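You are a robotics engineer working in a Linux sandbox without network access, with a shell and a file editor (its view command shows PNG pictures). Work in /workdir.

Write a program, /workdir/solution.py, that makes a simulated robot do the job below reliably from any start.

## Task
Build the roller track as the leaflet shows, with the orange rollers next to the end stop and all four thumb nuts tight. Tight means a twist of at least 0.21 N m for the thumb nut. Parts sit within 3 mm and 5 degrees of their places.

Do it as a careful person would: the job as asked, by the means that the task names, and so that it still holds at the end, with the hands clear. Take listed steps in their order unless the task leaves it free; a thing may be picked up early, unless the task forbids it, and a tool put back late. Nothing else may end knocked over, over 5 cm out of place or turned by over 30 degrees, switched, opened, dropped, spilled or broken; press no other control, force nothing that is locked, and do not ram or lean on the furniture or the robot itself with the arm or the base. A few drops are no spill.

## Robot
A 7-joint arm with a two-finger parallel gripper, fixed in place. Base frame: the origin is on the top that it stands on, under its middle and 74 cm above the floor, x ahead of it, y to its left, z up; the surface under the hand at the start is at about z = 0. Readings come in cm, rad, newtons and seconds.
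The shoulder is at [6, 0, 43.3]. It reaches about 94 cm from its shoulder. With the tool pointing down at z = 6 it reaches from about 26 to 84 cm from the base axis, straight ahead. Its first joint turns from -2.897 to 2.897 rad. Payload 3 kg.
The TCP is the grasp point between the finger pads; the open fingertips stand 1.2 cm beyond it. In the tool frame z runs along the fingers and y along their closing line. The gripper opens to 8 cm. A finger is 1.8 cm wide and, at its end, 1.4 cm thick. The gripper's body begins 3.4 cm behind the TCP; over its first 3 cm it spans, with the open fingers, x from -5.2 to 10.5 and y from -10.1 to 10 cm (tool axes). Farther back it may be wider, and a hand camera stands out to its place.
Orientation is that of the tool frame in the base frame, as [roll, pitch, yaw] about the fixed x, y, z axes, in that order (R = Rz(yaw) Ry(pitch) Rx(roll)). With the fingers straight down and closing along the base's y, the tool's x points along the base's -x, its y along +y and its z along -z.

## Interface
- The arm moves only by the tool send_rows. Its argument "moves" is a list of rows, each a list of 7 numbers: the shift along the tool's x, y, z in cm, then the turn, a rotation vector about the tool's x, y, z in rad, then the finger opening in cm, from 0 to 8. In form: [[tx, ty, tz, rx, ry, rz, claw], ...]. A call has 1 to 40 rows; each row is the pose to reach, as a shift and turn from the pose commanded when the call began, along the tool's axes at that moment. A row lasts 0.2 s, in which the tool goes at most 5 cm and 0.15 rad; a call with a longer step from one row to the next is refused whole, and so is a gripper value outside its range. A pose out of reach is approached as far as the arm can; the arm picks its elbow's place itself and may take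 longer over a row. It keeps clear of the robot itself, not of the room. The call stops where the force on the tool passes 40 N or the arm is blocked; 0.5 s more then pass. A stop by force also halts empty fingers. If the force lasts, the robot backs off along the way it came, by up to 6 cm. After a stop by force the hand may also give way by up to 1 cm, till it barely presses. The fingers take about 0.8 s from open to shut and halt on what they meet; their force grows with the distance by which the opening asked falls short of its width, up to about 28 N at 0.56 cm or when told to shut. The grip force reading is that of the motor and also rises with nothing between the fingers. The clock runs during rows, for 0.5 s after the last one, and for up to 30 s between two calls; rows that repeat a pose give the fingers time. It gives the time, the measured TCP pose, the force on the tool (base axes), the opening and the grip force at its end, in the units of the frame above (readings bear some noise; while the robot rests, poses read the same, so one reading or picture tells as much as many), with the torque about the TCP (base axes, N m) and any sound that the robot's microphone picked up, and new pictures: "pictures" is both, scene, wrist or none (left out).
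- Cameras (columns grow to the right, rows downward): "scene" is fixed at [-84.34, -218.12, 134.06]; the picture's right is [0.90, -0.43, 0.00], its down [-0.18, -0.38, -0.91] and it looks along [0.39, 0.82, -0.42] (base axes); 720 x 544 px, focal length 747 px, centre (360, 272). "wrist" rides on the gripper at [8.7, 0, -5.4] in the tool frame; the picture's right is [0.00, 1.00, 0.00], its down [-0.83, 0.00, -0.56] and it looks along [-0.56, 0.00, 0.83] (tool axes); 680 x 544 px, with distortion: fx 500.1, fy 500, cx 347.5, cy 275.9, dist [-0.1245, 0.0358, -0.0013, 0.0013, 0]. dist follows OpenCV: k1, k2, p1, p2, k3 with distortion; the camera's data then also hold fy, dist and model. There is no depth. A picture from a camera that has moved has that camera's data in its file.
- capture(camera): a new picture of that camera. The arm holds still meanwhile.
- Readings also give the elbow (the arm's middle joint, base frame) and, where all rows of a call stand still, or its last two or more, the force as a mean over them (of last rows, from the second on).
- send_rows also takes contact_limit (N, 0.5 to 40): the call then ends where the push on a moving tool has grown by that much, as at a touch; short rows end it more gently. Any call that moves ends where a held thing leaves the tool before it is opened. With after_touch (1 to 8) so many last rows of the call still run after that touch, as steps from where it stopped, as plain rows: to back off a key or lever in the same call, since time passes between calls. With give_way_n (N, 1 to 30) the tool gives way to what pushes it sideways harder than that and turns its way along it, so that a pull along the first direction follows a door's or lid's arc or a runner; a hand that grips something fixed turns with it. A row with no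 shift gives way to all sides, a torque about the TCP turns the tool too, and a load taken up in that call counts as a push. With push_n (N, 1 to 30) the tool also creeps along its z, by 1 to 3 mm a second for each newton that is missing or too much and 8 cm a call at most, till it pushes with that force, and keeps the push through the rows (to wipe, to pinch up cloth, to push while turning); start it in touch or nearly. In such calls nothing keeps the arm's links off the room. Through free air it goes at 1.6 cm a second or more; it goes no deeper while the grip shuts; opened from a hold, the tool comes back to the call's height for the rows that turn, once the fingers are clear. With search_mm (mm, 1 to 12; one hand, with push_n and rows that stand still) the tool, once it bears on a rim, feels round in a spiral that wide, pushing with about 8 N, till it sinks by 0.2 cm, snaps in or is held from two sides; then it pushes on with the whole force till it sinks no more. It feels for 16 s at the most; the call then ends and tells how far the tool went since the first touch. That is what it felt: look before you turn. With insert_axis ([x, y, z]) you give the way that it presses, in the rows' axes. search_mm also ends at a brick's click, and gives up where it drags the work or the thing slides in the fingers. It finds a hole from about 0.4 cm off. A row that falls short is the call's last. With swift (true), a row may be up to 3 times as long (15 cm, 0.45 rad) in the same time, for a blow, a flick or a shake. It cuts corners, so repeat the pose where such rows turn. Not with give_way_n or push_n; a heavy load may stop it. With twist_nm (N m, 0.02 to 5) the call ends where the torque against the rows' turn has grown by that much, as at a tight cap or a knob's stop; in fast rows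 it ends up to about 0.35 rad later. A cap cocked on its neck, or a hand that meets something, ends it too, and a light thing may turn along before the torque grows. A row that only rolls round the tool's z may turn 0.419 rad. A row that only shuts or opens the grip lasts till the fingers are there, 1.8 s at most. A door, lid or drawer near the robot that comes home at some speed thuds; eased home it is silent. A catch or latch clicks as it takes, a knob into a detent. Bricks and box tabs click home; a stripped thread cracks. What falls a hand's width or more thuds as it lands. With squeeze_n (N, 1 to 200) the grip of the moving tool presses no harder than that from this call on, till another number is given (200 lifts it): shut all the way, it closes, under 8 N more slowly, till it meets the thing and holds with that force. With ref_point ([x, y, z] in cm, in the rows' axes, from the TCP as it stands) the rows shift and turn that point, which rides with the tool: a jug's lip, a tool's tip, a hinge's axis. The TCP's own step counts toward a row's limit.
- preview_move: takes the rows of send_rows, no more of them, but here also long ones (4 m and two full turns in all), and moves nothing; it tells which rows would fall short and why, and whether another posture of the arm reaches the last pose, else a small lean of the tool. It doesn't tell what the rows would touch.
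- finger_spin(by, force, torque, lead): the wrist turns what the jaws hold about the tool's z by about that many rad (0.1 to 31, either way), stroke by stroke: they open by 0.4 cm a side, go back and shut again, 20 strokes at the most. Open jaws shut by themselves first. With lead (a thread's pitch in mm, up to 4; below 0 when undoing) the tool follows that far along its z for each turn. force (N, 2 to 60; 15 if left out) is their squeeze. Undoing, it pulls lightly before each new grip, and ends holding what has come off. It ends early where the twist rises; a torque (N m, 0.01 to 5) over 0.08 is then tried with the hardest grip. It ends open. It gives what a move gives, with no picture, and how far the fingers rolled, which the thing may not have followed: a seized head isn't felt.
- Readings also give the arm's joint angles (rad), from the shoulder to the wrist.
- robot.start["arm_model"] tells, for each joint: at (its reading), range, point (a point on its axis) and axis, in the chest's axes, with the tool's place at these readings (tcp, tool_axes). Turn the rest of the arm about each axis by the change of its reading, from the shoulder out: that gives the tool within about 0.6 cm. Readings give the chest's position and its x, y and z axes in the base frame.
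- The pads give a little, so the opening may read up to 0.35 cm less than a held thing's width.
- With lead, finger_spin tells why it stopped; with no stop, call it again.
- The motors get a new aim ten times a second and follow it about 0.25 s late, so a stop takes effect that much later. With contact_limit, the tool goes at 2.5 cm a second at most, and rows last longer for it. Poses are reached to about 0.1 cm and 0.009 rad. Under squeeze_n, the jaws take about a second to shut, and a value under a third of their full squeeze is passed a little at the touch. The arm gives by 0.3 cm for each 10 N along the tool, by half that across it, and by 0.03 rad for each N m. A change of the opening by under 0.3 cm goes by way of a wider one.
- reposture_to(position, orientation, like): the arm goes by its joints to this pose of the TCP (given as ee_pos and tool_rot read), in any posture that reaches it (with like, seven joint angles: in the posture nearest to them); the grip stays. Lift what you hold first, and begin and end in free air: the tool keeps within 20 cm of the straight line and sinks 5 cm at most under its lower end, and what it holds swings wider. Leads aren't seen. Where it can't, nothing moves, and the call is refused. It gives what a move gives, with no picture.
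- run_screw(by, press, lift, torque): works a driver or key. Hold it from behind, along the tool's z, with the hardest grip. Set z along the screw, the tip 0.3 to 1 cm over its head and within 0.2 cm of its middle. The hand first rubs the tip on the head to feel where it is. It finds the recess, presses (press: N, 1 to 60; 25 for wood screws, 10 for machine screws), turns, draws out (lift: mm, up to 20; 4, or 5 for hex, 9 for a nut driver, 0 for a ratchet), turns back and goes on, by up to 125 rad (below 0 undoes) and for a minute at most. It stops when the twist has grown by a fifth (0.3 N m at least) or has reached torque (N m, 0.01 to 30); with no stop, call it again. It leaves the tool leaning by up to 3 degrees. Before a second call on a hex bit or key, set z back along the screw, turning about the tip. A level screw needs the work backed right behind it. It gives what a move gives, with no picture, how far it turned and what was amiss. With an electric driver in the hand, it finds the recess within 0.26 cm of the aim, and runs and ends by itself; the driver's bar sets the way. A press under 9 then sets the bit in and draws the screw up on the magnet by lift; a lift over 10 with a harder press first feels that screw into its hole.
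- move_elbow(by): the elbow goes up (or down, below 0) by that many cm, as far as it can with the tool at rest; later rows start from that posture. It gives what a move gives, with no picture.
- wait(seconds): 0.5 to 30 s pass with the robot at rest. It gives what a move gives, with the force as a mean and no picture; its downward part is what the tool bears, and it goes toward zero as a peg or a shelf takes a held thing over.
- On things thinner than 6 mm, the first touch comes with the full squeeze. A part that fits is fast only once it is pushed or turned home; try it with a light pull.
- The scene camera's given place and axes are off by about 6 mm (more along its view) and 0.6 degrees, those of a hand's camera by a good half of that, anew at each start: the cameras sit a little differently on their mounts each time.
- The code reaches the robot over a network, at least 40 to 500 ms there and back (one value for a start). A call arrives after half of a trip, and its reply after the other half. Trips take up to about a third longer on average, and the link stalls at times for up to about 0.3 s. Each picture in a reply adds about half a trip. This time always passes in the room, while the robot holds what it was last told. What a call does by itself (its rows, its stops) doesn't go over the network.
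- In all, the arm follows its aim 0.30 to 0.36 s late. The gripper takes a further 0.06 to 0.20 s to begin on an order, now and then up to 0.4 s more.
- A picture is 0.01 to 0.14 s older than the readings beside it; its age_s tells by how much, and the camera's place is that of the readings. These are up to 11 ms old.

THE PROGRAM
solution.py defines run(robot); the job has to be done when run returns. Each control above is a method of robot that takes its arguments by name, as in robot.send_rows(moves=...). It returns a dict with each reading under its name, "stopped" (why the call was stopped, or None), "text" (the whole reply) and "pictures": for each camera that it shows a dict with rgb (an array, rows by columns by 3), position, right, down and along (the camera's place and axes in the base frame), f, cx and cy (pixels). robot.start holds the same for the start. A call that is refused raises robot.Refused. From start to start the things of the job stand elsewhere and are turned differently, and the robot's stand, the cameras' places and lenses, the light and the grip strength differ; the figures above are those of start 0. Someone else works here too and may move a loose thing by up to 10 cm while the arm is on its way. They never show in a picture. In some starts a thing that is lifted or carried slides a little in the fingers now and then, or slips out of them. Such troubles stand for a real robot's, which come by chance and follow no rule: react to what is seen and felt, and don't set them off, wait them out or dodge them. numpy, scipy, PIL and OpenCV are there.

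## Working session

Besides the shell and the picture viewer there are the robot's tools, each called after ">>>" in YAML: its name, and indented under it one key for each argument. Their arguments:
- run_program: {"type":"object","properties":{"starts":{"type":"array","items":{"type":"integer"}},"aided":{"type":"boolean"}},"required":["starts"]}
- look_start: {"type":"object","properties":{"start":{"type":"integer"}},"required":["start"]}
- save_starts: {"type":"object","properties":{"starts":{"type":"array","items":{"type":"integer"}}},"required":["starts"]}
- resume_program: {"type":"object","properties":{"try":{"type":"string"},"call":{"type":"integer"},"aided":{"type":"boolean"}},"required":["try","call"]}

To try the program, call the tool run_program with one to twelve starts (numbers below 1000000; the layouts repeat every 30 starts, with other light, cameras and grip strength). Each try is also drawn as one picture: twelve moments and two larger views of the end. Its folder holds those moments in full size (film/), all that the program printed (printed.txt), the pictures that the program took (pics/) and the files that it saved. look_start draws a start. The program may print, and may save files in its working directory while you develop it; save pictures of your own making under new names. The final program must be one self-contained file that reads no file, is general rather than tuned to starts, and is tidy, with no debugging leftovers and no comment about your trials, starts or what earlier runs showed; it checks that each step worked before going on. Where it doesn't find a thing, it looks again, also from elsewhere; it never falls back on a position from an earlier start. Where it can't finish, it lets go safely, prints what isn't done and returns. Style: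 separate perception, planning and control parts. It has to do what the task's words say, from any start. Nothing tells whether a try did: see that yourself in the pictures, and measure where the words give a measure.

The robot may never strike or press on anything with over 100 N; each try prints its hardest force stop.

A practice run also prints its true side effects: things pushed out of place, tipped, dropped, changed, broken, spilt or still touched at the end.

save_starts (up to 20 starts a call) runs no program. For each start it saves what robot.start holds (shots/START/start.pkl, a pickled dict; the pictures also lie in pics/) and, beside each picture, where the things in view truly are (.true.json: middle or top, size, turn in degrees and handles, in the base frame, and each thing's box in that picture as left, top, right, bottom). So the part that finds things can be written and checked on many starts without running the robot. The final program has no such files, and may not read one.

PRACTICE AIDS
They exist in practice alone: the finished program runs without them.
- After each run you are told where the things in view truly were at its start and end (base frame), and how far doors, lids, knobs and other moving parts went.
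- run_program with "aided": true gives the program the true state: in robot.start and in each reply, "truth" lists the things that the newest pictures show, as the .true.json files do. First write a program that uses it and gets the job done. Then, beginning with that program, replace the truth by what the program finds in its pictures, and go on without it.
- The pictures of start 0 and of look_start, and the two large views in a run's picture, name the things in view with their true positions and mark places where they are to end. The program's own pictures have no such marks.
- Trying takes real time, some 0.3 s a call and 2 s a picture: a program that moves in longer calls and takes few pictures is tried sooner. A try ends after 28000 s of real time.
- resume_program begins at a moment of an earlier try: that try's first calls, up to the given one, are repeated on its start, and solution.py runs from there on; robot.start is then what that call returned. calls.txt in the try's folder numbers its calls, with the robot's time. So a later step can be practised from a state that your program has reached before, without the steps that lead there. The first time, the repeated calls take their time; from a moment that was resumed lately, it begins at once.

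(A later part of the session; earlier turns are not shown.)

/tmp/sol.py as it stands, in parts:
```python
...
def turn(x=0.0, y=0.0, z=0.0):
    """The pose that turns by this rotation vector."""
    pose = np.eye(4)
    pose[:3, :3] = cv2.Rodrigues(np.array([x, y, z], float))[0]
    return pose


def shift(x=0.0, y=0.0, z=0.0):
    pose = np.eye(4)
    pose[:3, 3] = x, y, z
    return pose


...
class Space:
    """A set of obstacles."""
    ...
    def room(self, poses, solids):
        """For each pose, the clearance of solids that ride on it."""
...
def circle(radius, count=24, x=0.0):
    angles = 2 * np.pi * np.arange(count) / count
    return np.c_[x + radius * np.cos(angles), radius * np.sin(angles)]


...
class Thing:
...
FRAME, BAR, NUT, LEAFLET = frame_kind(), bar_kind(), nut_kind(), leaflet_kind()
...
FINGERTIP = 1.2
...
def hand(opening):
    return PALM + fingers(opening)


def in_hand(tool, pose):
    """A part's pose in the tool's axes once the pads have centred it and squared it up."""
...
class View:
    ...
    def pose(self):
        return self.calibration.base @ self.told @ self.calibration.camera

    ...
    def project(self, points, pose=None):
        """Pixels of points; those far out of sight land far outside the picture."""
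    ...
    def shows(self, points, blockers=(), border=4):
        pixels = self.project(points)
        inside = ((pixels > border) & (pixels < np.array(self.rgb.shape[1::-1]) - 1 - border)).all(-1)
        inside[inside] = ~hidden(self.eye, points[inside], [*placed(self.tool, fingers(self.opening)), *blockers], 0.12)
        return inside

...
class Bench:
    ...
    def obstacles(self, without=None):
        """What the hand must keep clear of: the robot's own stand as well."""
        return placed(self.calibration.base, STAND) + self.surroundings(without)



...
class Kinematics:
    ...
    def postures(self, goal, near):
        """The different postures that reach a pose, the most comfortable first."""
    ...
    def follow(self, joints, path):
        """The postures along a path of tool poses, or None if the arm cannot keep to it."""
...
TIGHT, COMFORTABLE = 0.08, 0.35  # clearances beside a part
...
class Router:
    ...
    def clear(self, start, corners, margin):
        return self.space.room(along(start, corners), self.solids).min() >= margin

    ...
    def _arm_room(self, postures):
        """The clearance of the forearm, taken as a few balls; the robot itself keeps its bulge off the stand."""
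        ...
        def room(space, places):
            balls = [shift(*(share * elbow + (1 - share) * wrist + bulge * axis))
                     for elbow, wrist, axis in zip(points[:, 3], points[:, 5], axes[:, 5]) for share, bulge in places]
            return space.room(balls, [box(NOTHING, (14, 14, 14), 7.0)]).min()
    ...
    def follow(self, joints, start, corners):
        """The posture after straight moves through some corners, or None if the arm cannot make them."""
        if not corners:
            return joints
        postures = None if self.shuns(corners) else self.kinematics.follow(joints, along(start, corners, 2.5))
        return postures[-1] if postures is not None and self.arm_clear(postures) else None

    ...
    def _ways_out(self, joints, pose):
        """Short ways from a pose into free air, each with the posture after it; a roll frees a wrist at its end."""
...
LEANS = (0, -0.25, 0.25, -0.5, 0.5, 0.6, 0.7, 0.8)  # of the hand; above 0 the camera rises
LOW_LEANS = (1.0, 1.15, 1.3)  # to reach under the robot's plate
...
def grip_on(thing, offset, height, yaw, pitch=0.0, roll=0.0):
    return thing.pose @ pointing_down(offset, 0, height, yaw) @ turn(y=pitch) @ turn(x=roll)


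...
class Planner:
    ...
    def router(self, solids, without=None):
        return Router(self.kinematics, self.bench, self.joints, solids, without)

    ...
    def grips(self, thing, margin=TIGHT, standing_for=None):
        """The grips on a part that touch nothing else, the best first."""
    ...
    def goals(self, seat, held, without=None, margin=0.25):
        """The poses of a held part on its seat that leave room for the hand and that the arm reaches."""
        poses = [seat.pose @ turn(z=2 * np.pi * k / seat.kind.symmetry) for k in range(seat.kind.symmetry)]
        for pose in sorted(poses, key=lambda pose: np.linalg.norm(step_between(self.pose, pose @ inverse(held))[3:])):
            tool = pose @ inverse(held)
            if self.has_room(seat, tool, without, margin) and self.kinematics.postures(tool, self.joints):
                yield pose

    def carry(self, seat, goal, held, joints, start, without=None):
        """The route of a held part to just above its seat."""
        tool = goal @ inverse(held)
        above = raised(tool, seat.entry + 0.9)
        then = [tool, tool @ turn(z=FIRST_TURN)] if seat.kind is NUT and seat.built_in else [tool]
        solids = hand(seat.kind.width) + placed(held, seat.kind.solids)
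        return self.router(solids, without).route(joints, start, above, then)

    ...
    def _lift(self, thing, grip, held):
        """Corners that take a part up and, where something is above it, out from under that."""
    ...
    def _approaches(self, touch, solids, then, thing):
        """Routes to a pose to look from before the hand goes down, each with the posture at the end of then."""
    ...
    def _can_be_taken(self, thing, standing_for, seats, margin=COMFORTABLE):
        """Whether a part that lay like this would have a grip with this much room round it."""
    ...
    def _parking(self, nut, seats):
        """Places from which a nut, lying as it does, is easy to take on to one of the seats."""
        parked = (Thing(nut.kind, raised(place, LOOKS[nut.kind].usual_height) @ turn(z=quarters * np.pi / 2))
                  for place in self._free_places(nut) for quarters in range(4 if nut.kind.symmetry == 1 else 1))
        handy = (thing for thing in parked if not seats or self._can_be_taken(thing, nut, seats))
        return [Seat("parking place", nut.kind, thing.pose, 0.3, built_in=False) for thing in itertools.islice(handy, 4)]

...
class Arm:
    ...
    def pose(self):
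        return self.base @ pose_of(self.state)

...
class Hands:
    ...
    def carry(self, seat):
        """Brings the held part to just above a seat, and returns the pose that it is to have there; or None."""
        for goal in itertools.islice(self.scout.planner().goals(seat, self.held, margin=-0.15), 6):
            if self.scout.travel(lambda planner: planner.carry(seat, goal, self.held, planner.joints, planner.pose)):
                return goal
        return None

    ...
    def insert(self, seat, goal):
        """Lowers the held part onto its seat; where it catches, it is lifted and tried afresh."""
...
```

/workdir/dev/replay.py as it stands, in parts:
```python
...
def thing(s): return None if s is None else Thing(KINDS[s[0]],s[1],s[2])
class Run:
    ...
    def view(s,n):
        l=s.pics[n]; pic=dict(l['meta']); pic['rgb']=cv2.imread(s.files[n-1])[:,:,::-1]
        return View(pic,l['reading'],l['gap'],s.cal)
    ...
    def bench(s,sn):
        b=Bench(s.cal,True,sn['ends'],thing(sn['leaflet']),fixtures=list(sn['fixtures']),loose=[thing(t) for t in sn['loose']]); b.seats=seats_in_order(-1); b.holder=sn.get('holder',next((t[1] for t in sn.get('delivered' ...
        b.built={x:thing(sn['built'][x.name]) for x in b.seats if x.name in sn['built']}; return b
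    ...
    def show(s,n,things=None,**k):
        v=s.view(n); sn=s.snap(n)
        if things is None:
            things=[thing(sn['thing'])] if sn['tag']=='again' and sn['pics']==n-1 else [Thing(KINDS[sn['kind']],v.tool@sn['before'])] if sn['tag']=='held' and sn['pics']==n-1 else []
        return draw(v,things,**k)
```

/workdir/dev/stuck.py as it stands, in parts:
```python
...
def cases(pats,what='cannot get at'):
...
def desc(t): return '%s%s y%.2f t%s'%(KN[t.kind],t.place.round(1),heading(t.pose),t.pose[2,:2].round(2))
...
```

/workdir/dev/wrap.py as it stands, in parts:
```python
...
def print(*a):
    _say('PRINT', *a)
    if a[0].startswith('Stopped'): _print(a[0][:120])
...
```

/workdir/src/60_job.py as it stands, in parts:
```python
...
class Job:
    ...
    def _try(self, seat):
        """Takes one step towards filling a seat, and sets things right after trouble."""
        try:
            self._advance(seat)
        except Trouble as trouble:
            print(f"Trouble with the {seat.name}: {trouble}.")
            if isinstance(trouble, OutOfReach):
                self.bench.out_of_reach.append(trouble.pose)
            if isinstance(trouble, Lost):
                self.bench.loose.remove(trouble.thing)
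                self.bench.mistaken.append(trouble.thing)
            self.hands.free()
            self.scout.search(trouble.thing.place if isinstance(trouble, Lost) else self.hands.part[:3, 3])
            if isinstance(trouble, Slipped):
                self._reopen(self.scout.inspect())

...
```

>>> run_program:
  starts: [415,418,393,402,397,400,405,406,407,408,409,394]

```text
start 415: the program ran to its end; ended at 1357 s after 733 calls; force stops 0; side effects: none; picture: runs/034_start415/film.png
truly, at the start (base frame, cm): steel roller middle [40.5, 59.7, 2.4], turned -90.0 degrees; steel roller middle [40.5, 50.9, 2.4], turned -90.0 degrees; steel roller middle [40.5, 46.3, 2.4], turned -90.0 degrees; steel roller middle [40.5, 42.1, 2.4], turned -90.0 degrees; steel roller middle [40.5, -14.3, 2.4], turned -90.0 degrees; steel roller middle [40.5, -23.1, 2.4], turned -90.0 degrees; steel roller middle [40.5, -27.5, 2.4], turned -90.0 degrees; brake roller middle [40.5, 55.1, 2.4], turned -90.0 degrees; brake roller middle [40.5, -18.9, 2.4], turned -90.0 degrees; red end stop middle [25.5, -19.6, 4.4], turned 0.0 degrees; yellow guide bar middle [17.5, 17.6, 0.9], turned -94.0 degrees; yellow guide bar middle [24.4, 11.8, 0.9], turned -91.0 degrees; thumb nut middle [24.0, 61.7, 0.8], turned 3.0 degrees; thumb nut middle [15.5, 45.1, 0.8], turned 81.0 degrees; thumb nut middle [20.7, 45.0, 0.8], turned -1.0 degrees; thumb nut middle [28.8, 38.0, 0.8], turned 119.0 degrees
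truly, at the end (base frame, cm): steel roller middle [39.9, 32.9, 4.2], turned -90.0 degrees; steel roller middle [39.9, 19.1, 4.2], turned -90.0 degrees; steel roller middle [40.0, 14.5, 4.2], turned -90.0 degrees; steel roller middle [40.1, 9.9, 4.2], turned -90.0 degrees; steel roller middle [40.0, 28.3, 4.2], turned -90.0 degrees; steel roller middle [40.1, 5.3, 4.2], turned -90.0 degrees; steel roller middle [39.9, 23.6, 4.2], turned -90.0 degrees; brake roller middle [40.0, 0.7, 4.2], turned -90.0 degrees; brake roller middle [40.0, -4.0, 4.2], turned -90.0 degrees; red end stop middle [40.1, -7.3, 5.8], turned -90.0 degrees; yellow guide bar middle [48.7, 14.4, 5.9], turned -90.0 degrees; yellow guide bar middle [31.4, 14.4, 5.9], turned -90.0 degrees; thumb nut middle [48.7, 30.5, 7.6], turned -40.0 degrees; thumb nut middle [31.3, 30.5, 7.6], turned 46.0 degrees; thumb nut middle [31.3, -1.7, 7.6], turned 81.0 degrees; track leaflet middle [63.7, 11.6, 13.3], turned -90.0 degrees
built 16, t 1357, real 1581, cpu 79

start 418: the program ran to its end; ended at 1808 s after 962 calls; force stops 0; side effects: none; picture: runs/034_start418/film.png
truly, at the start (base frame, cm): steel roller middle [40.5, 44.7, 2.4], turned -90.0 degrees; steel roller middle [40.5, 35.9, 2.4], turned -90.0 degrees; steel roller middle [40.5, 31.4, 2.4], turned -90.0 degrees; steel roller middle [40.5, 27.1, 2.4], turned -90.0 degrees; steel roller middle [40.5, -29.3, 2.4], turned -90.0 degrees; steel roller middle [40.5, -38.1, 2.4], turned -90.0 degrees; steel roller middle [40.5, -42.5, 2.4], turned -90.0 degrees; brake roller middle [40.5, 40.2, 2.4], turned -90.0 degrees; brake roller middle [40.5, -33.8, 2.4], turned -90.0 degrees; red end stop middle [25.5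, -34.6, 4.4], turned 0.0 degrees; yellow guide bar middle [17.2, -1.5, 0.9], turned -100.0 degrees; yellow guide bar middle [28.4, 6.1, 0.9], turned -88.0 degrees; thumb nut middle [23.9, 50.4, 0.8], turned -103.0 degrees; thumb nut middle [23.7, 36.5, 0.8], turned 101.0 degrees; thumb nut middle [17.4, 27.6, 0.8], turned 70.0 degrees; thumb nut middle [44.7, 21.4, 0.8], turned -160.0 degrees
truly, at the end (base frame, cm): steel roller middle [40.0, 17.9, 4.2], turned -90.0 degrees; steel roller middle [39.9, 4.1, 4.2], turned -90.0 degrees; steel roller middle [40.0, -0.5, 4.2], turned -90.0 degrees; steel roller middle [40.0, -5.1, 4.2], turned -90.0 degrees; steel roller middle [40.0, 13.3, 4.2], turned -90.0 degrees; steel roller middle [40.0, -9.7, 4.2], turned -90.0 degrees; steel roller middle [39.9, 8.6, 4.2], turned -90.0 degrees; brake roller middle [40.0, -14.3, 4.2], turned -90.0 degrees; red end stop middle [40.1, -22.3, 5.8], turned -90.0 degrees; yellow guide bar middle [48.7, -0.6, 5.9], turned -90.0 degrees; yellow guide bar middle [31.2, -0.6, 5.9], turned -90.0 degrees; thumb nut middle [31.3, -16.7, 7.6], turned 31.0 degrees; thumb nut middle [31.3, 15.5, 7.6], turned 68.0 degrees; thumb nut middle [48.7, -16.7, 7.6], turned 37.0 degrees; thumb nut middle [48.7, 15.5, 7.6], turned -163.0 degrees; track leaflet middle [63.8, 8.0, 13.3], turned -90.0 degrees
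built 16, t 1808, real 2047, cpu 176

start 393: the program ran to its end; ended at 1396 s after 729 calls; force stops 0; side effects: none; picture: runs/034_start393/film.png
truly, at the start (base frame, cm): steel roller middle [40.5, 34.7, 2.4], turned -90.0 degrees; steel roller middle [40.5, 25.9, 2.4], turned -90.0 degrees; steel roller middle [40.5, 21.4, 2.4], turned -90.0 degrees; steel roller middle [40.5, 17.1, 2.4], turned -90.0 degrees; steel roller middle [40.5, -39.3, 2.4], turned -90.0 degrees; steel roller middle [40.5, -48.1, 2.4], turned -90.0 degrees; steel roller middle [40.5, -52.5, 2.4], turned -90.0 degrees; brake roller middle [40.5, 30.2, 2.4], turned -90.0 degrees; brake roller middle [40.5, -43.8, 2.4], turned -90.0 degrees; red end stop middle [25.5, -44.6, 4.4], turned 0.0 degrees; yellow guide bar middle [17.2, -16.0, 0.9], turned -82.0 degrees; yellow guide bar middle [28.0, -8.7, 0.9], turned 89.0 degrees; thumb nut middle [20.1, 16.9, 0.8], turned 79.0 degrees; thumb nut middle [17.2, 11.3, 0.8], turned 65.0 degrees; thumb nut middle [28.0, 15.8, 0.8], turned 81.0 degrees; track leaflet middle [60.9, 1.2, 13.3], turned -90.0 degrees
truly, at the end (base frame, cm): steel roller middle [40.0, 7.9, 4.2], turned -90.0 degrees; steel roller middle [39.9, -5.9, 4.2], turned -90.0 degrees; steel roller middle [40.1, -10.5, 4.2], turned -90.0 degrees; steel roller middle [40.0, -15.1, 4.2], turned -90.0 degrees; steel roller middle [40.0, 3.3, 4.2], turned -90.0 degrees; steel roller middle [40.0, -19.7, 4.2], turned -90.0 degrees; steel roller middle [40.0, -1.3, 4.2], turned -90.0 degrees; brake roller middle [40.0, -24.4, 4.2], turned -90.0 degrees; brake roller middle [39.9, -29.0, 4.2], turned -90.0 degrees; red end stop middle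 [40.0, -32.3, 5.8], turned -90.0 degrees; yellow guide bar middle [48.8, -10.6, 5.9], turned -90.0 degrees; yellow guide bar middle [31.3, -10.7, 5.9], turned 90.0 degrees; thumb nut middle [48.7, 5.5, 7.6], turned 68.0 degrees; thumb nut middle [31.3, 5.5, 7.6], turned 46.0 degrees; thumb nut middle [31.3, -26.7, 7.6], turned -46.0 degrees; thumb nut middle [48.7, -26.7, 7.6], turned 30.0 degrees
built 16, t 1395, real 1587, cpu 87

start 402: the program ran to its end; ended at 2010 s after 975 calls; force stops 0; side effects: none; picture: runs/034_start402/film.png
truly, at the start (base frame, cm): steel roller middle [70.8, 13.5, 2.4], turned -135.0 degrees; steel roller middle [64.6, 7.3, 2.4], turned -135.0 degrees; steel roller middle [61.4, 4.1, 2.4], turned -135.0 degrees; steel roller middle [58.4, 1.1, 2.4], turned -135.0 degrees; steel roller middle [18.5, -38.8, 2.4], turned -135.0 degrees; steel roller middle [12.3, -45.0, 2.4], turned -135.0 degrees; steel roller middle [9.2, -48.1, 2.4], turned -135.0 degrees; brake roller middle [67.6, 10.3, 2.4], turned -135.0 degrees; brake roller middle [15.3, -42.0, 2.4], turned -135.0 degrees; red end stop middle [4.2, -31.9, 4.4], turned -45.0 degrees; yellow guide bar middle [17.6, -5.8, 0.9], turned -138.0 degrees; yellow guide bar middle [26.1, -5.8, 0.9], turned -134.0 degrees; thumb nut middle [57.1, 16.9, 0.8], turned 26.0 degrees; thumb nut middle [49.4, 11.8, 0.8], turned 16.0 degrees; thumb nut middle [41.5, 2.3, 0.8], turned 20.0 degrees; track leaflet middle [48.6, -37.8, 13.3], turned -135.0 degrees
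truly, at the end (base frame, cm): steel roller middle [48.3, -8.3, 4.2], turned -135.0 degrees; steel roller middle [45.0, -11.5, 4.2], turned -135.0 degrees; steel roller middle [38.4, -18.1, 4.2], turned -135.0 degrees; steel roller middle [41.7, -14.8, 4.2], turned -135.0 degrees; steel roller middle [51.5, -5.0, 4.2], turned -135.0 degrees; steel roller middle [32.0, -24.5, 4.2], turned -135.0 degrees; steel roller middle [35.2, -21.3, 4.2], turned -135.0 degrees; brake roller middle [28.7, -27.8, 4.2], turned -135.0 degrees; brake roller middle [25.4, -31.1, 4.2], turned -135.0 degrees; red end stop middle [23.2, -33.5, 5.8], turned -135.0 degrees; yellow guide bar middle [44.6, -24.2, 5.9], turned -135.0 degrees; yellow guide bar middle [32.2, -11.9, 5.9], turned -135.0 degrees; thumb nut middle [56.0, -12.9, 7.6], turned -75.0 degrees; thumb nut middle [43.7, -0.6, 7.6], turned -21.0 degrees; thumb nut middle [33.2, -35.6, 7.6], turned 39.0 degrees; thumb nut middle [20.9, -23.3, 7.6], turned -40.0 degrees
built 16, t 2009, real 2183, cpu 159

start 397: the program ran to its end; ended at 1463 s after 724 calls; force stops 0; side effects: none; picture: runs/034_start397/film.png
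truly, at the start (base frame, cm): steel roller middle [40.5, 34.7, 2.4], turned -90.0 degrees; steel roller middle [40.5, 25.9, 2.4], turned -90.0 degrees; steel roller middle [40.5, 21.4, 2.4], turned -90.0 degrees; steel roller middle [40.5, 17.1, 2.4], turned -90.0 degrees; steel roller middle [40.5, -39.3, 2.4], turned -90.0 degrees; steel roller middle [40.5, -48.1, 2.4], turned -90.0 degrees; steel roller middle [40.5, -52.5, 2.4], turned -90.0 degrees; brake roller middle [40.5, 30.2, 2.4], turned -90.0 degrees; brake roller middle [40.5, -43.8, 2.4], turned -90.0 degrees; red end stop middle [25.5, -44.6, 4.4], turned 0.0 degrees; yellow guide bar middle [17.7, -4.6, 0.9], turned -89.0 degrees; yellow guide bar middle [23.8, -14.2, 0.9], turned -87.0 degrees; thumb nut middle [37.3, 9.9, 0.8], turned -173.0 degrees; track leaflet middle [61.4, -8.7, 13.3], turned -92.0 degrees
truly, at the end (base frame, cm): steel roller middle [40.0, 7.9, 4.2], turned -90.0 degrees; steel roller middle [40.0, -5.9, 4.2], turned -90.0 degrees; steel roller middle [40.0, -10.5, 4.2], turned -90.0 degrees; steel roller middle [40.0, -15.1, 4.2], turned -90.0 degrees; steel roller middle [40.0, 3.3, 4.2], turned -90.0 degrees; steel roller middle [40.0, -19.8, 4.2], turned -90.0 degrees; steel roller middle [40.1, -1.3, 4.2], turned -90.0 degrees; brake roller middle [40.1, -24.4, 4.2], turned -90.0 degrees; brake roller middle [39.9, -29.0, 4.2], turned -90.0 degrees; red end stop middle [40.0, -32.2, 5.8], turned 90.0 degrees; yellow guide bar middle [31.4, -10.7, 5.9], turned -90.0 degrees; yellow guide bar middle [48.7, -10.6, 5.9], turned -90.0 degrees; thumb nut middle [48.7, -26.7, 7.6], turned -15.0 degrees; thumb nut middle [31.3, -26.7, 7.6], turned 23.0 degrees; thumb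 nut middle [31.3, 5.5, 7.6], turned 156.0 degrees; thumb nut middle [48.7, 5.5, 7.6], turned 152.0 degrees
built 16, t 1463, real 1694, cpu 112

start 400: the program ran to its end; ended at 1440 s after 743 calls; force stops 0; side effects: none; picture: runs/034_start400/film.png
truly, at the start (base frame, cm): steel roller middle [40.5, 34.7, 2.4], turned -90.0 degrees; steel roller middle [40.5, 25.9, 2.4], turned -90.0 degrees; steel roller middle [40.5, 21.3, 2.4], turned -90.0 degrees; steel roller middle [40.5, 17.1, 2.4], turned -90.0 degrees; steel roller middle [40.5, -39.3, 2.4], turned -90.0 degrees; steel roller middle [40.5, -48.1, 2.4], turned -90.0 degrees; steel roller middle [40.5, -52.5, 2.4], turned -90.0 degrees; brake roller middle [40.5, 30.1, 2.4], turned -90.0 degrees; brake roller middle [40.5, -43.9, 2.4], turned -90.0 degrees; red end stop middle [25.5, -44.6, 4.4], turned 0.0 degrees; yellow guide bar middle [18.4, -14.9, 0.9], turned -84.0 degrees; yellow guide bar middle [25.6, -13.3, 0.9], turned -88.0 degrees; thumb nut middle [27.0, 36.8, 0.8], turned 169.0 degrees; thumb nut middle [16.8, 26.8, 0.8], turned 117.0 degrees; thumb nut middle [17.9, 18.8, 0.8], turned 60.0 degrees; thumb nut middle [35.8, 1.0, 0.8], turned -109.0 degrees
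truly, at the end (base frame, cm): steel roller middle [40.1, 7.9, 4.2], turned -90.0 degrees; steel roller middle [40.1, -5.9, 4.2], turned -90.0 degrees; steel roller middle [40.1, -15.2, 4.2], turned -90.0 degrees; steel roller middle [40.0, -10.5, 4.2], turned -90.0 degrees; steel roller middle [40.0, 3.3, 4.2], turned -90.0 degrees; steel roller middle [40.0, -19.7, 4.2], turned -90.0 degrees; steel roller middle [40.0, -1.4, 4.2], turned -90.0 degrees; brake roller middle [40.0, -29.0, 4.2], turned -90.0 degrees; brake roller middle [40.0, -24.4, 4.2], turned -90.0 degrees; red end stop middle [40.0, -32.3, 5.8], turned -90.0 degrees; yellow guide bar middle [48.7, -10.6, 5.9], turned -90.0 degrees; yellow guide bar middle [31.2, -10.6, 5.9], turned -90.0 degrees; thumb nut middle [48.7, -26.7, 7.6], turned 116.0 degrees; thumb nut middle [31.3, 5.5, 7.6], turned 80.0 degrees; thumb nut middle [31.3, -26.7, 7.6], turned 48.0 degrees; thumb nut middle [48.7, 5.5, 7.6], turned -147.0 degrees
built 16, t 1440, real 1746, cpu 121

start 405: the program ran to its end; ended at 1655 s after 863 calls; force stops 1, the hardest at 40 N; side effects: none; picture: runs/034_start405/film.png
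truly, at the start (base frame, cm): steel roller middle [40.5, 44.7, 2.4], turned -90.0 degrees; steel roller middle [40.5, 35.9, 2.4], turned -90.0 degrees; steel roller middle [40.5, 31.4, 2.4], turned -90.0 degrees; steel roller middle [40.5, 27.1, 2.4], turned -90.0 degrees; steel roller middle [40.5, -29.3, 2.4], turned -90.0 degrees; steel roller middle [40.5, -38.1, 2.4], turned -90.0 degrees; steel roller middle [40.5, -42.5, 2.4], turned -90.0 degrees; brake roller middle [40.5, 40.2, 2.4], turned -90.0 degrees; brake roller middle [40.5, -33.8, 2.4], turned -90.0 degrees; red end stop middle [25.5, -34.6, 4.4], turned 0.0 degrees; yellow guide bar middle [16.0, 6.4, 0.9], turned -86.0 degrees; yellow guide bar middle [24.2, -0.5, 0.9], turned -85.0 degrees; thumb nut middle [27.2, 29.3, 0.8], turned 102.0 degrees; track leaflet middle [60.7, -0.4, 13.3], turned -91.0 degrees
truly, at the end (base frame, cm): steel roller middle [40.1, 17.9, 4.2], turned -90.0 degrees; steel roller middle [40.0, 4.1, 4.2], turned -90.0 degrees; steel roller middle [40.0, -5.1, 4.2], turned -90.0 degrees; steel roller middle [40.0, -9.7, 4.2], turned -90.0 degrees; steel roller middle [40.0, 13.3, 4.2], turned -90.0 degrees; steel roller middle [40.0, -0.5, 4.2], turned -90.0 degrees; steel roller middle [40.1, 8.6, 4.2], turned -90.0 degrees; brake roller middle [40.0, -14.3, 4.2], turned -90.0 degrees; brake roller middle [40.1, -18.9, 4.2], turned -90.0 degrees; red end stop middle [40.1, -22.2, 5.8], turned 90.0 degrees; yellow guide bar middle [48.6, -0.6, 5.9], turned -90.0 degrees; yellow guide bar middle [31.2, -0.5, 5.9], turned -90.0 degrees; thumb nut middle [48.7, 15.5, 7.6], turned 97.0 degrees; thumb nut middle [48.7, -16.7, 7.6], turned 78.0 degrees; thumb nut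 middle [31.3, -16.7, 7.6], turned 22.0 degrees; thumb nut middle [31.3, 15.5, 7.6], turned 50.0 degrees
built 16, t 1654, real 1823, cpu 121

start 406: the program ran to its end; ended at 1492 s after 761 calls; force stops 0; side effects: none; picture: runs/034_start406/film.png
truly, at the start (base frame, cm): steel roller middle [77.9, 20.6, 2.4], turned -135.0 degrees; steel roller middle [71.7, 14.4, 2.4], turned -135.0 degrees; steel roller middle [68.5, 11.2, 2.4], turned -135.0 degrees; steel roller middle [65.5, 8.2, 2.4], turned -135.0 degrees; steel roller middle [25.6, -31.7, 2.4], turned -135.0 degrees; steel roller middle [19.3, -37.9, 2.4], turned -135.0 degrees; steel roller middle [16.2, -41.0, 2.4], turned -135.0 degrees; brake roller middle [74.7, 17.4, 2.4], turned -135.0 degrees; brake roller middle [22.4, -34.9, 2.4], turned -135.0 degrees; red end stop middle [11.2, -24.8, 4.4], turned -45.0 degrees; yellow guide bar middle [29.1, 6.7, 0.9], turned -123.0 degrees; yellow guide bar middle [38.6, -0.4, 0.9], turned -132.0 degrees; thumb nut middle [80.0, 26.5, 0.8], turned 102.0 degrees; thumb nut middle [59.6, 31.9, 0.8], turned 18.0 degrees; thumb nut middle [59.1, 22.5, 0.8], turned -138.0 degrees; thumb nut middle [48.9, 20.4, 0.8], turned 55.0 degrees
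truly, at the end (base frame, cm): steel roller middle [58.5, 2.1, 4.2], turned -135.0 degrees; steel roller middle [48.8, -7.8, 4.2], turned -135.0 degrees; steel roller middle [45.6, -11.0, 4.2], turned -135.0 degrees; steel roller middle [42.3, -14.2, 4.2], turned -135.0 degrees; steel roller middle [55.4, -1.4, 4.2], turned -135.0 degrees; steel roller middle [39.1, -17.5, 4.2], turned -135.0 degrees; steel roller middle [52.1, -4.5, 4.2], turned -135.0 degrees; brake roller middle [32.5, -24.1, 4.2], turned -135.0 degrees; brake roller middle [35.8, -20.8, 4.2], turned -135.0 degrees; red end stop middle [30.2, -26.4, 5.8], turned 45.0 degrees; yellow guide bar middle [51.6, -17.2, 5.9], turned -135.0 degrees; yellow guide bar middle [39.4, -4.8, 5.9], turned -135.0 degrees; thumb nut middle [28.0, -16.3, 7.6], turned 62.0 degrees; thumb nut middle [50.8, 6.5, 7.6], turned -24.0 degrees; thumb nut middle [63.1, -5.8, 7.6], turned -172.0 degrees; thumb nut middle [40.3, -28.6, 7.6], turned 16.0 degrees
built 16, t 1492, real 1653, cpu 103

start 407: the program ran to its end; ended at 1667 s after 852 calls; force stops 0; side effects: none; picture: runs/034_start407/film.png
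truly, at the start (base frame, cm): steel roller middle [40.5, 44.7, 2.4], turned -90.0 degrees; steel roller middle [40.5, 35.9, 2.4], turned -90.0 degrees; steel roller middle [40.5, 31.4, 2.4], turned -90.0 degrees; steel roller middle [40.5, 27.1, 2.4], turned -90.0 degrees; steel roller middle [40.5, -29.3, 2.4], turned -90.0 degrees; steel roller middle [40.5, -38.1, 2.4], turned -90.0 degrees; steel roller middle [40.5, -42.5, 2.4], turned -90.0 degrees; brake roller middle [40.5, 40.2, 2.4], turned -90.0 degrees; brake roller middle [40.5, -33.8, 2.4], turned -90.0 degrees; red end stop middle [25.5, -34.6, 4.4], turned 0.0 degrees; yellow guide bar middle [15.8, -4.5, 0.9], turned -91.0 degrees; yellow guide bar middle [21.7, -3.3, 0.9], turned -93.0 degrees; thumb nut middle [28.4, 29.7, 0.8], turned 97.0 degrees
truly, at the end (base frame, cm): steel roller middle [40.0, 17.8, 4.2], turned -90.0 degrees; steel roller middle [40.1, -5.1, 4.2], turned -90.0 degrees; steel roller middle [40.0, 4.0, 4.2], turned -90.0 degrees; steel roller middle [39.9, -0.5, 4.2], turned -90.0 degrees; steel roller middle [40.1, 13.3, 4.2], turned -90.0 degrees; steel roller middle [40.0, -9.7, 4.2], turned -90.0 degrees; steel roller middle [40.0, 8.7, 4.2], turned -90.0 degrees; brake roller middle [40.1, -14.3, 4.2], turned -90.0 degrees; red end stop middle [40.1, -22.3, 5.8], turned 90.0 degrees; yellow guide bar middle [48.6, -0.6, 5.9], turned -90.0 degrees; yellow guide bar middle [31.4, -0.7, 5.9], turned -90.0 degrees; thumb nut middle [15.3, 56.4, 0.8], turned 96.0 degrees; thumb nut middle [48.7, -16.7, 7.6], turned -54.0 degrees; thumb nut middle [48.7, 15.5, 7.6], turned 78.0 degrees; thumb nut middle [31.3, 15.5, 7.6], turned 47.0 degrees
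Stopped, as the thumb nut on the right near stud could not be fitted. Not done: thumb nut on the right near stud.
built 15, t 1667, real 2255, cpu 573

start 408: the program ran to its end; ended at 1355 s after 664 calls; force stops 0; side effects: none; picture: runs/034_start408/film.png
truly, at the start (base frame, cm): steel roller middle [77.9, 20.6, 2.4], turned -135.0 degrees; steel roller middle [71.7, 14.4, 2.4], turned -135.0 degrees; steel roller middle [68.5, 11.2, 2.4], turned -135.0 degrees; steel roller middle [65.5, 8.2, 2.4], turned -135.0 degrees; steel roller middle [25.6, -31.7, 2.4], turned -135.0 degrees; steel roller middle [19.3, -37.9, 2.4], turned -135.0 degrees; steel roller middle [16.2, -41.0, 2.4], turned -135.0 degrees; brake roller middle [74.7, 17.4, 2.4], turned -135.0 degrees; brake roller middle [22.4, -34.9, 2.4], turned -135.0 degrees; red end stop middle [11.2, -24.8, 4.4], turned -45.0 degrees; yellow guide bar middle [29.4, 6.7, 0.9], turned -145.0 degrees; yellow guide bar middle [35.5, 0.3, 0.9], turned -133.0 degrees; thumb nut middle [68.2, 29.7, 0.8], turned 9.0 degrees; thumb nut middle [55.9, 27.7, 0.8], turned 26.0 degrees; thumb nut middle [61.4, 21.2, 0.8], turned 146.0 degrees; thumb nut middle [51.7, 17.3, 0.8], turned -29.0 degrees
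truly, at the end (base frame, cm): steel roller middle [58.5, 2.0, 4.2], turned -135.0 degrees; steel roller middle [48.8, -7.7, 4.2], turned -135.0 degrees; steel roller middle [45.6, -11.0, 4.2], turned -135.0 degrees; steel roller middle [42.3, -14.2, 4.2], turned -135.0 degrees; steel roller middle [55.3, -1.2, 4.2], turned -135.0 degrees; steel roller middle [39.1, -17.5, 4.2], turned -135.0 degrees; steel roller middle [52.1, -4.5, 4.2], turned -135.0 degrees; yellow guide bar middle [51.7, -17.1, 5.9], turned -135.0 degrees; yellow guide bar middle [39.4, -4.9, 5.9], turned -135.0 degrees; thumb nut middle [63.1, -5.8, 7.6], turned -13.0 degrees; thumb nut middle [50.8, 6.5, 7.6], turned -84.0 degrees; track leaflet middle [61.1, -29.2, 13.3], turned -135.0 degrees
built 16, t 1355, real 1587, cpu 69

start 409: the program ran to its end; ended at 1536 s after 743 calls; force stops 0; side effects: none; picture: runs/034_start409/film.png
truly, at the start (base frame, cm): steel roller middle [40.5, 59.7, 2.4], turned -90.0 degrees; steel roller middle [40.5, 50.9, 2.4], turned -90.0 degrees; steel roller middle [40.5, 46.3, 2.4], turned -90.0 degrees; steel roller middle [40.5, 42.1, 2.4], turned -90.0 degrees; steel roller middle [40.5, -14.3, 2.4], turned -90.0 degrees; steel roller middle [40.5, -23.1, 2.4], turned -90.0 degrees; steel roller middle [40.5, -27.5, 2.4], turned -90.0 degrees; brake roller middle [40.5, 55.1, 2.4], turned -90.0 degrees; brake roller middle [40.5, -18.9, 2.4], turned -90.0 degrees; red end stop middle [25.5, -19.6, 4.4], turned 0.0 degrees; yellow guide bar middle [17.6, 12.6, 0.9], turned -87.0 degrees; yellow guide bar middle [27.8, 12.7, 0.9], turned -89.0 degrees; thumb nut middle [19.5, 53.0, 0.8], turned -53.0 degrees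; thumb nut middle [17.3, 44.8, 0.8], turned 90.0 degrees; thumb nut middle [38.7, 29.6, 0.9], turned 37.0 degrees
truly, at the end (base frame, cm): steel roller middle [40.0, 32.9, 4.2], turned -90.0 degrees; steel roller middle [39.9, 14.5, 4.2], turned -90.0 degrees; steel roller middle [40.0, 9.9, 4.2], turned -90.0 degrees; steel roller middle [40.0, 5.3, 4.2], turned -90.0 degrees; steel roller middle [40.0, 28.3, 4.2], turned -90.0 degrees; steel roller middle [40.0, 19.1, 4.2], turned -90.0 degrees; steel roller middle [40.0, 23.7, 4.2], turned -90.0 degrees; brake roller middle [39.9, -4.0, 4.2], turned -90.0 degrees; brake roller middle [40.0, 0.7, 4.2], turned -90.0 degrees; red end stop middle [40.0, -7.3, 5.8], turned -90.0 degrees; yellow guide bar middle [48.6, 14.5, 5.9], turned -90.0 degrees; yellow guide bar middle [31.3, 14.3, 5.9], turned -90.0 degrees; thumb nut middle [31.3, 30.5, 7.6], turned -90.0 degrees; thumb nut middle [48.7, -1.7, 7.6], turned 52.0 degrees; thumb nut middle [48.7, 30.5, 7.6], turned -32.0 degrees; thumb nut middle [31.3, -1.7, 7.6], turned 6.0 degrees
built 16, t 1535, real 1766, cpu 117

start 394: the program ran to its end; ended at 1531 s after 811 calls; force stops 0; side effects: none; picture: runs/034_start394/film.png
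truly, at the start (base frame, cm): steel roller middle [40.5, 44.7, 2.4], turned -90.0 degrees; steel roller middle [40.5, 35.9, 2.4], turned -90.0 degrees; steel roller middle [40.5, 31.3, 2.4], turned -90.0 degrees; steel roller middle [40.5, 27.1, 2.4], turned -90.0 degrees; steel roller middle [40.5, -29.3, 2.4], turned -90.0 degrees; steel roller middle [40.5, -38.1, 2.4], turned -90.0 degrees; steel roller middle [40.5, -42.5, 2.4], turned -90.0 degrees; brake roller middle [40.5, 40.1, 2.4], turned -90.0 degrees; brake roller middle [40.5, -33.9, 2.4], turned -90.0 degrees; red end stop middle [25.5, -34.6, 4.4], turned 0.0 degrees; yellow guide bar middle [19.8, -13.3, 0.9], turned -95.0 degrees; yellow guide bar middle [28.5, 5.3, 0.9], turned -89.0 degrees; thumb nut middle [36.1, 51.5, 0.8], turned -114.0 degrees; thumb nut middle [37.5, 20.7, 0.8], turned 128.0 degrees; track leaflet middle [59.9, -3.9, 13.3], turned -90.0 degrees
truly, at the end (base frame, cm): steel roller middle [40.0, 13.3, 4.2], turned -90.0 degrees; steel roller middle [40.0, -5.1, 4.2], turned -90.0 degrees; steel roller middle [40.0, 4.1, 4.2], turned -90.0 degrees; steel roller middle [39.9, -0.6, 4.2], turned -90.0 degrees; steel roller middle [39.9, 17.9, 4.2], turned -90.0 degrees; steel roller middle [40.0, -9.8, 4.2], turned -90.0 degrees; steel roller middle [40.0, 8.7, 4.2], turned -90.0 degrees; brake roller middle [40.0, -19.0, 4.2], turned -90.0 degrees; brake roller middle [40.1, -14.3, 4.2], turned -90.0 degrees; red end stop middle [40.1, -22.3, 5.8], turned 90.0 degrees; yellow guide bar middle [48.8, -0.6, 5.9], turned -90.0 degrees; yellow guide bar middle [31.2, -0.5, 5.9], turned -90.0 degrees; thumb nut middle [48.7, -16.7, 7.6], turned -136.0 degrees; thumb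 nut middle [31.3, 15.5, 7.6], turned 62.0 degrees; thumb nut middle [31.3, -16.7, 7.6], turned 96.0 degrees; thumb nut middle [48.7, 15.5, 7.6], turned 61.0 degrees
built 16, t 1531, real 1821, cpu 107
```

```bash
cd /workdir; grep -n "!!\| add \| take thumb\|drag\|grip False\|survey" runs/034_start407/trace.txt | tail -32 | cut -c1-170; grep survey runs/034_start407/trace.txt | sed 's/.*ends/ends/' ; wc -l /tmp/s3.txt; grep "FAIL\|!" /tmp/s3.txt | cut -c1-200
```

```text
100:[ 328 c181]   add steel r [0.0, -4.6, 4.25] y0.00 s1.00 
113:[ 366 c207]   add steel r [0.0, -9.2, 4.25] y0.00 s1.00 
126:[ 406 c232]   add orange  [0.0, -13.8, 4.25] y0.00 s1.00 
140:[ 442 c257]   add orange  [0.0, -18.4, 4.25] y0.00 s1.00 
153:[ 484 c281]   add end sto [0.0, -21.7, 5.75] y0.00 s1.00 
162:[ 507 c296]  drag guide b [-24.22, -3.89, 0.8] y-1.59 s0.97 [-24.47, -17.89, 2.9] [0.0, -3.0, 0.0]
170:[ 548 c320]   add guide b [-24.02, -6.92, 0.86] y1.55 s0.99 
178:[ 571 c329]   !! swing OutOfReach the arm does not reach a pose
193:[ 610 c352]   add guide b [8.7, 0.0, 5.9] y1.57 s1.00 
197:[ 613 c355]  drag guide b [-18.28, -2.74, 0.83] y1.52 s0.95 [-18.64, -9.73, 2.93] [0.0, -3.0, 0.0]
205:[ 651 c380]   add guide b [-18.29, -5.63, 0.85] y1.52 s1.00 
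218:[ 694 c402]   add guide b [-8.7, 0.0, 5.9] y1.57 s1.00 
222:[ 697 c405]  take thumb n [-19.64, 27.5, 0.74] y0.00 s0.97 grip [0.0, 0.0, -0.7, 0.0, -0.0, 1.57] 5.0 -> thumb nut on the left far stud
232:[ 735 c427]   add thumb n [8.7, 16.1, 7.6] y1.57 s1.00 
249:[ 860 c488]  take thumb n [-17.38, 37.47, 0.73] y0.00 s0.93 grip [0.0, 0.0, -0.7, 0.0, 0.0, -1.05] 5.0 -> thumb nut on the right far stud
260:[ 896 c508]   add thumb n [8.7, -16.1, 7.6] y0.52 s1.00 
276:[1019 c571]  take thumb n [-11.66, 30.25, 0.75] y0.00 s0.94 grip [0.0, 0.0, -0.7, 0.0, -0.0, 0.26] 5.0 -> thumb nut on the left near stud
286:[1055 c592]   add thumb n [-8.7, 16.1, 7.6] y-0.52 s1.00 
310:[1228 c694]  take thumb n [-17.21, 54.59, 0.76] y0.00 s0.98 grip [0.0, 0.17, -0.89, 0.2, -0.2, 1.56] 5.0 -> parking place
314:[1246 c702]   grip False 0.0 24.3 [-17.21, 54.4, 1.7]
315:[1247 c703]   !! take Lost the thumb nut is not where it was
321:[1267 c716]   add thumb n [-24.69, 56.93, 0.76] y0.00 s0.92 
323:[1267 c716]   !! _advance Lost the hand cannot get at the thumb nut
328:[1306 c722]   add head nu [-24.68, 56.98, 0.75] y0.00 s0.90 
330:[1306 c722]   !! _advance Lost the hand cannot get at the thumb nut
336:[1353 c736]   add slant n [-24.56, 57.27, 0.86] y-1.89 s0.88 tilt [0.14, -0.02] 
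338:[1353 c736]  drag slant n [-24.56, 57.27, 0.86] y-1.89 s0.88 tilt [0.14, -0.02] [-24.16, 56.38, 3.39] [4.5, -3.0, 0.0]
341:[1393 c743]   !! drag Trouble the thumb nut has moved
345:[1396 c745]  drag slant n [-24.9, 57.62, 0.17] y-1.48 s0.88 tilt [0.14, -0.08] [-24.64, 56.75, 2.72] [0.0, -3.0, 0.0]
347:[1400 c748]   !! drag Trouble the thumb nut has moved
351:[1403 c750]   !! _advance Lost the hand cannot get at the thumb nut
368:[1667 c852]   add thumb n [-24.69, 56.93, 0.75] y0.00 s0.97 
ends [-60.5, 60.5] cam [-0.008, 0.513, 0.403, -0.005, -0.0, 0.005]
157 /tmp/s3.txt
337 7 base y 11 tP g Dg(0.0,3) g t t t FAIL thumb nut on the right near stud[[-29.3, 27.4]] 111s
367 7 base y 11 tP g Dg(0.0,3) g t t t FAIL thumb nut on the right near stud[[-29.9, 27.9]] 60s
```

```bash
cd /workdir; for d in runs/034_start*; do echo "$d: $(grep 'PRINT' $d/trace.txt | grep -v 'is built' | sed 's/.*PRINT //; s/Trouble with the //' | cut -c1-110 | sort | uniq -c | tr -s ' ' | tr '\n' ';' | cut -c1-420)"; done; grep -h -B3 -A3 " STOP " runs/034_start405/trace.txt | cut -c1-170
```

```text
runs/034_start393: 
runs/034_start394:  1 guide bar on the near rail: the arm does not reach a pose.; 1 thumb nut on the right near stud: the thumb nut is not where it was.;
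runs/034_start397: 
runs/034_start400: 
runs/034_start402:  1 end stop in its slot: the end stop does not go onto its seat.; 1 guide bar on the far rail: the arm does not reach a pose.; 1 orange roller in notch 8: the orange roller slipped out of the fingers.; 1 steel roller in notch 6: the steel roller is not where it was.; 1 thumb nut on the left far stud: the thumb nut is not where it was.;
runs/034_start405: 
runs/034_start406:  1 thumb nut on the right near stud: the thumb nut is not where it was.;
runs/034_start407:  1 Stopped, as the thumb nut on the right near stud could not be fitted. Not done: thumb nut on the right near st; 1 guide bar on the far rail: the arm does not reach a pose.; 3 thumb nut on the right near stud: the hand cannot get at the thumb nut.; 2 thumb nut on the right near stud: the thumb nut has moved.; 1 thumb nut on the right near stud: the thumb nut is not where it was.;
runs/034_start408: 
runs/034_start409: 
runs/034_start415: 
runs/034_start418:  1 guide bar on the far rail: the arm does not reach a pose.; 1 thumb nut on the left far stud: the thumb nut is not where it was.; 1 thumb nut on the left near stud: the thumb nut has moved.; 1 thumb nut on the left near stud: the thumb nut slipped out of the fingers.;
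```

```bash
cd /workdir; pkill -f stress.py; cat > /tmp/a11.py <<'E'
import sys; sys.path.insert(0,'/workdir/dev')
from stuck import *
def why(P,thing,seats,n=25):
    G=P.grips(thing); print(len(G),'grips')
    for grip in G[:n]:
        held=in_hand(grip.pose,thing.pose); goals=[(s,g) for s in seats for g in P.goals(s,held,thing)]
        w=''; Q=P.kinematics.postures(grip.pose,P.joints)
        if not goals: w='no goal'
        elif not Q: w='no posture'
        else:
            lift=P._lift(thing,grip,held)
            if not lift: w='no lift'
            else:
                ap=list(P._approaches(grip.pose,hand(grip.opening),lift,thing))
                w='lift %s, %d approaches, carry %s'%((lift[1]-lift[0])[:3,3].round(1),len(ap),[bool(P.carry(s,g,held,j,lift[-1],thing)) for a,j in ap[:2] for s,g in goals[:2]])
                if not ap:
                    r=P.router(hand(grip.opening)); w+=' arm %s'%[round(r._arm_room(q[None]),1) for q in Q]+str(np.round(Q[0],1))
        print('   z',grip.pose[:3,2].round(2),'x',grip.pose[:3,0].round(1),grip.opening,w)
if __name__=='__main__':
    for name,R,P,seat,T in list(cases(['034_start407']))[:1]:
        print([desc(t) for t in T]); pk=P._parking(T[0],[seat]); print([s.pose[:2,3] for s in pk]); why(P,T[0],pk)
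        sn=[s for s in R.snaps if s['tag']=='trouble' and 'cannot' in s['what']][0]
        best=sorted(((np.linalg.norm(R.view(n).eye-[-24.7,57,0]),n) for n in range(sn['pics']-4,min(sn['pics']+22,len(R.files))) if R.view(n).shows(np.array([[-24.7,57,1.]]))[0]))
        print(best[:3]); ims=[]
        for _,n in best[:1]+best[4:5]:
            v=R.view(n); im=R.show(n,[])
            for y,c in ((59.3,(0,0,255)),(60.5,(0,255,0))):
                for u in v.project(np.array([[x,y,0] for x in range(-45,0)],float)): cv2.circle(im,tuple(u.round().astype(int)),1,c,-1)
            ims.append(im)
        s=cv2.imread(sorted(glob.glob(R.dir+'/film/*'))[-2]); ims.append(cv2.resize(s,(870,544)))
        cv2.imwrite('/tmp/m.png',np.hstack(ims))
E
timeout 280 python3 /tmp/a11.py 2>&1 | cut -c1-200
```

```text
['thumb nut[-24.7  56.9   0.8] y0.00 t[0. 0.]']
[array([-20.,  47.]), array([-17.,  47.]), array([-20.,  44.]), array([-14.,  47.])]
0 grips
[(np.float64(18.063155591254212), 114), (np.float64(18.85803160856444), 113), (np.float64(20.057102902386447), 105)]
```

View /tmp/m.png

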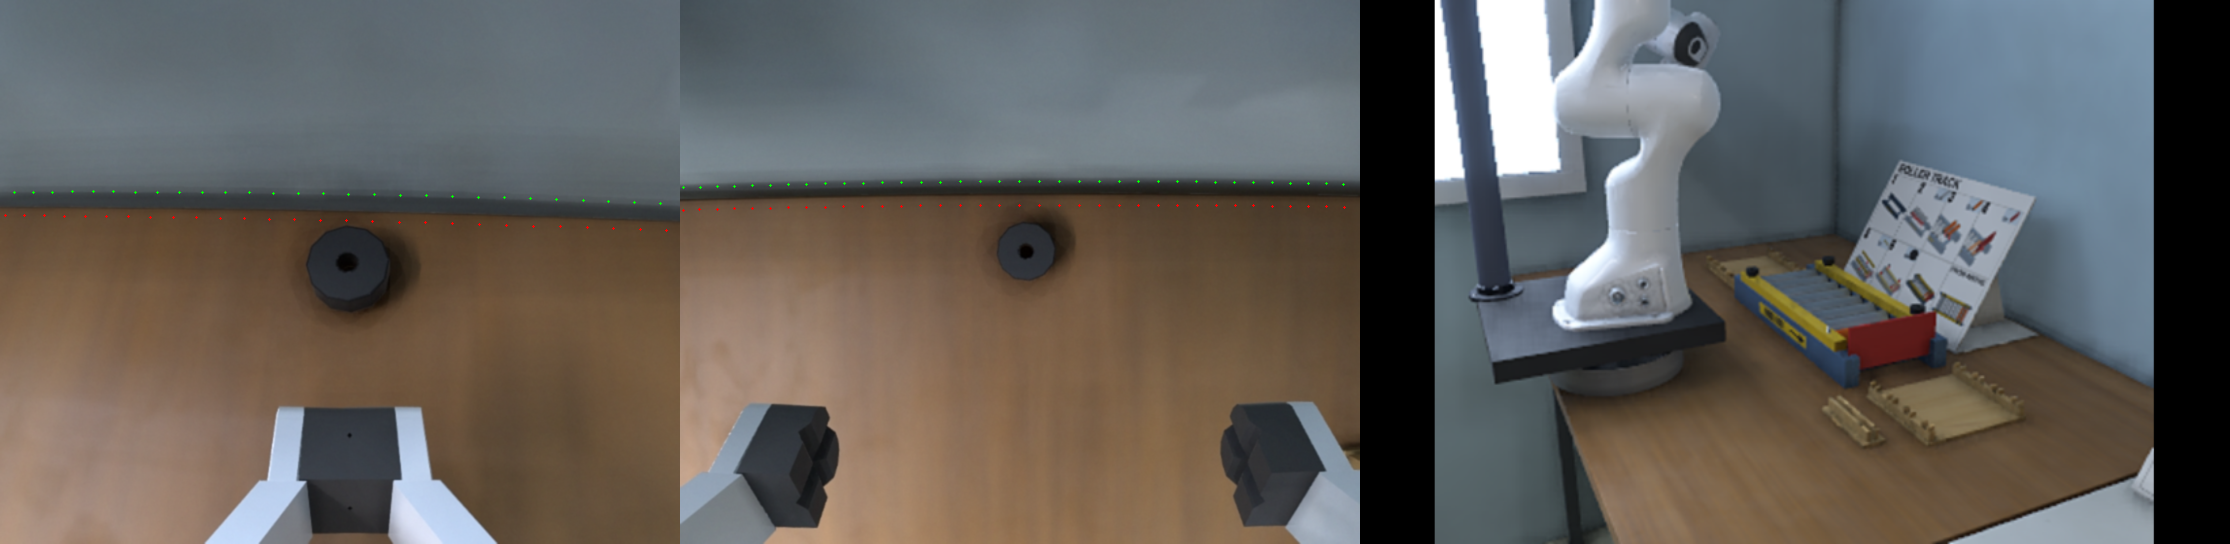

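```bash
cd /workdir; cat > /tmp/a12.py <<'E'
import sys; sys.path.insert(0,'/workdir/dev')
from stuck import *
def whyp(self,thing,step):
    options=[]
    for yaw, pitch in itertools.product(np.arange(12) * np.pi / 6, (*LEANS, *LOW_LEANS)):
        spot = grip_on(thing, 0, thing.kind.height / 2, yaw) @ shift(-0.5 * (pitch in LOW_LEANS))
        touch = spot @ turn(y=pitch) @ shift(0.9 * np.sign(pitch), 0, -FINGERTIP)
        options.append((yaw,pitch,touch))
    poses = np.array([o[2] for o in options]); space = Space(self.bench.obstacles(thing))
    rooms = np.min([space.room(shift(*(share * step)) @ poses, hand(0.0)) for share in np.linspace(0, 1, 6)], 0)
    for i in np.argsort(-rooms)[:8]:
        yaw,pitch,touch=options[i]; end=shift(*step)@touch; r=self.router(hand(0.0))
        Q=self.kinematics.postures(touch,self.joints); info=[]
        for rise in (8,5.5,3):
            h=touch@shift(z=-rise); H=self.kinematics.postures(h,self.joints)
            info.append((self.router(hand(0.),thing).clear(h,[touch],TIGHT),[(r.follow(q,h,[touch]) is not None,r.follow(q,h,[touch,end,end@shift(z=-4)]) is not None,len(list(r._ways_out(q,h)))) for q in H]))
        print('yaw %.1f pitch %.2f room %.2f'%(yaw,pitch,rooms[i]),len(Q),[round(r._arm_room(q[None]),1) for q in Q],str(info).replace('np.','').replace('True_','T').replace('False_','F').replace('True','T').replace('False','F'),len(list(self._approaches(touch, hand(0.0), [end, end @ shift(z=-4)], thing))))
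if __name__=='__main__':
  for name,R,P,seat,T in list(cases(['034_start407']))[:1]:
    th=T[0]; pk=P._parking(th,[seat]); print(th.pose[:3,3],P.joints)
    for st in ([0,-3,0],[4.5,-3,0],[0,-6,0]):
        st=np.array(st,float); print(st,P._can_be_taken(Thing(NUT,shift(*st)@th.pose),th,[seat,pk[0]]))
    whyp(P,th,np.array([0,-3.,0]))
E
timeout 280 python3 /tmp/a12.py 2>&1 | cut -c1-220
```

```text
[-24.69  56.93   0.76] [ 1.41  0.19 -0.07  2.31  2.62  0.22  0.32]
[ 0. -3.  0.] True
[ 4.5 -3.   0. ] True
[ 0. -6.  0.] True
yaw 1.6 pitch 1.00 room 1.01 0 [] [(T, []), (T, []), (T, [])] 0
yaw 1.0 pitch 1.15 room -0.03 1 [np.float64(3.0)] [(F, [(T, T, 7)]), (F, [(T, T, 2)]), (F, [(T, T, 2)])] 0
yaw 2.1 pitch 1.15 room -0.03 1 [np.float64(3.0)] [(F, [(T, T, 10), (F, F, 1)]), (F, [(T, T, 10)]), (F, [(T, T, 9), (T, T, 9)])] 0
yaw 1.6 pitch 1.15 room -0.03 0 [] [(F, [(T, T, 8)]), (F, []), (F, [])] 0
yaw 2.1 pitch 1.00 room -0.29 2 [np.float64(3.0), np.float64(3.0)] [(F, [(T, T, 10), (F, F, 8)]), (F, [(T, T, 10), (T, T, 10), (F, F, 8)]), (F, [(T, T, 5), (T, T, 5), (F, F, 3)])] 0
yaw 1.0 pitch 1.00 room -1.01 1 [np.float64(3.0)] [(F, [(T, T, 2)]), (F, [(T, T, 0)]), (F, [(T, T, 0)])] 0
yaw 1.0 pitch 1.30 room -1.04 1 [np.float64(3.0)] [(F, [(T, T, 3), (F, F, 1)]), (F, [(T, T, 1)]), (F, [(T, T, 1)])] 0
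yaw 2.1 pitch 1.30 room -1.04 1 [np.float64(3.0)] [(F, [(T, T, 8)]), (F, [(T, T, 8)]), (F, [(T, T, 7)])] 0
```

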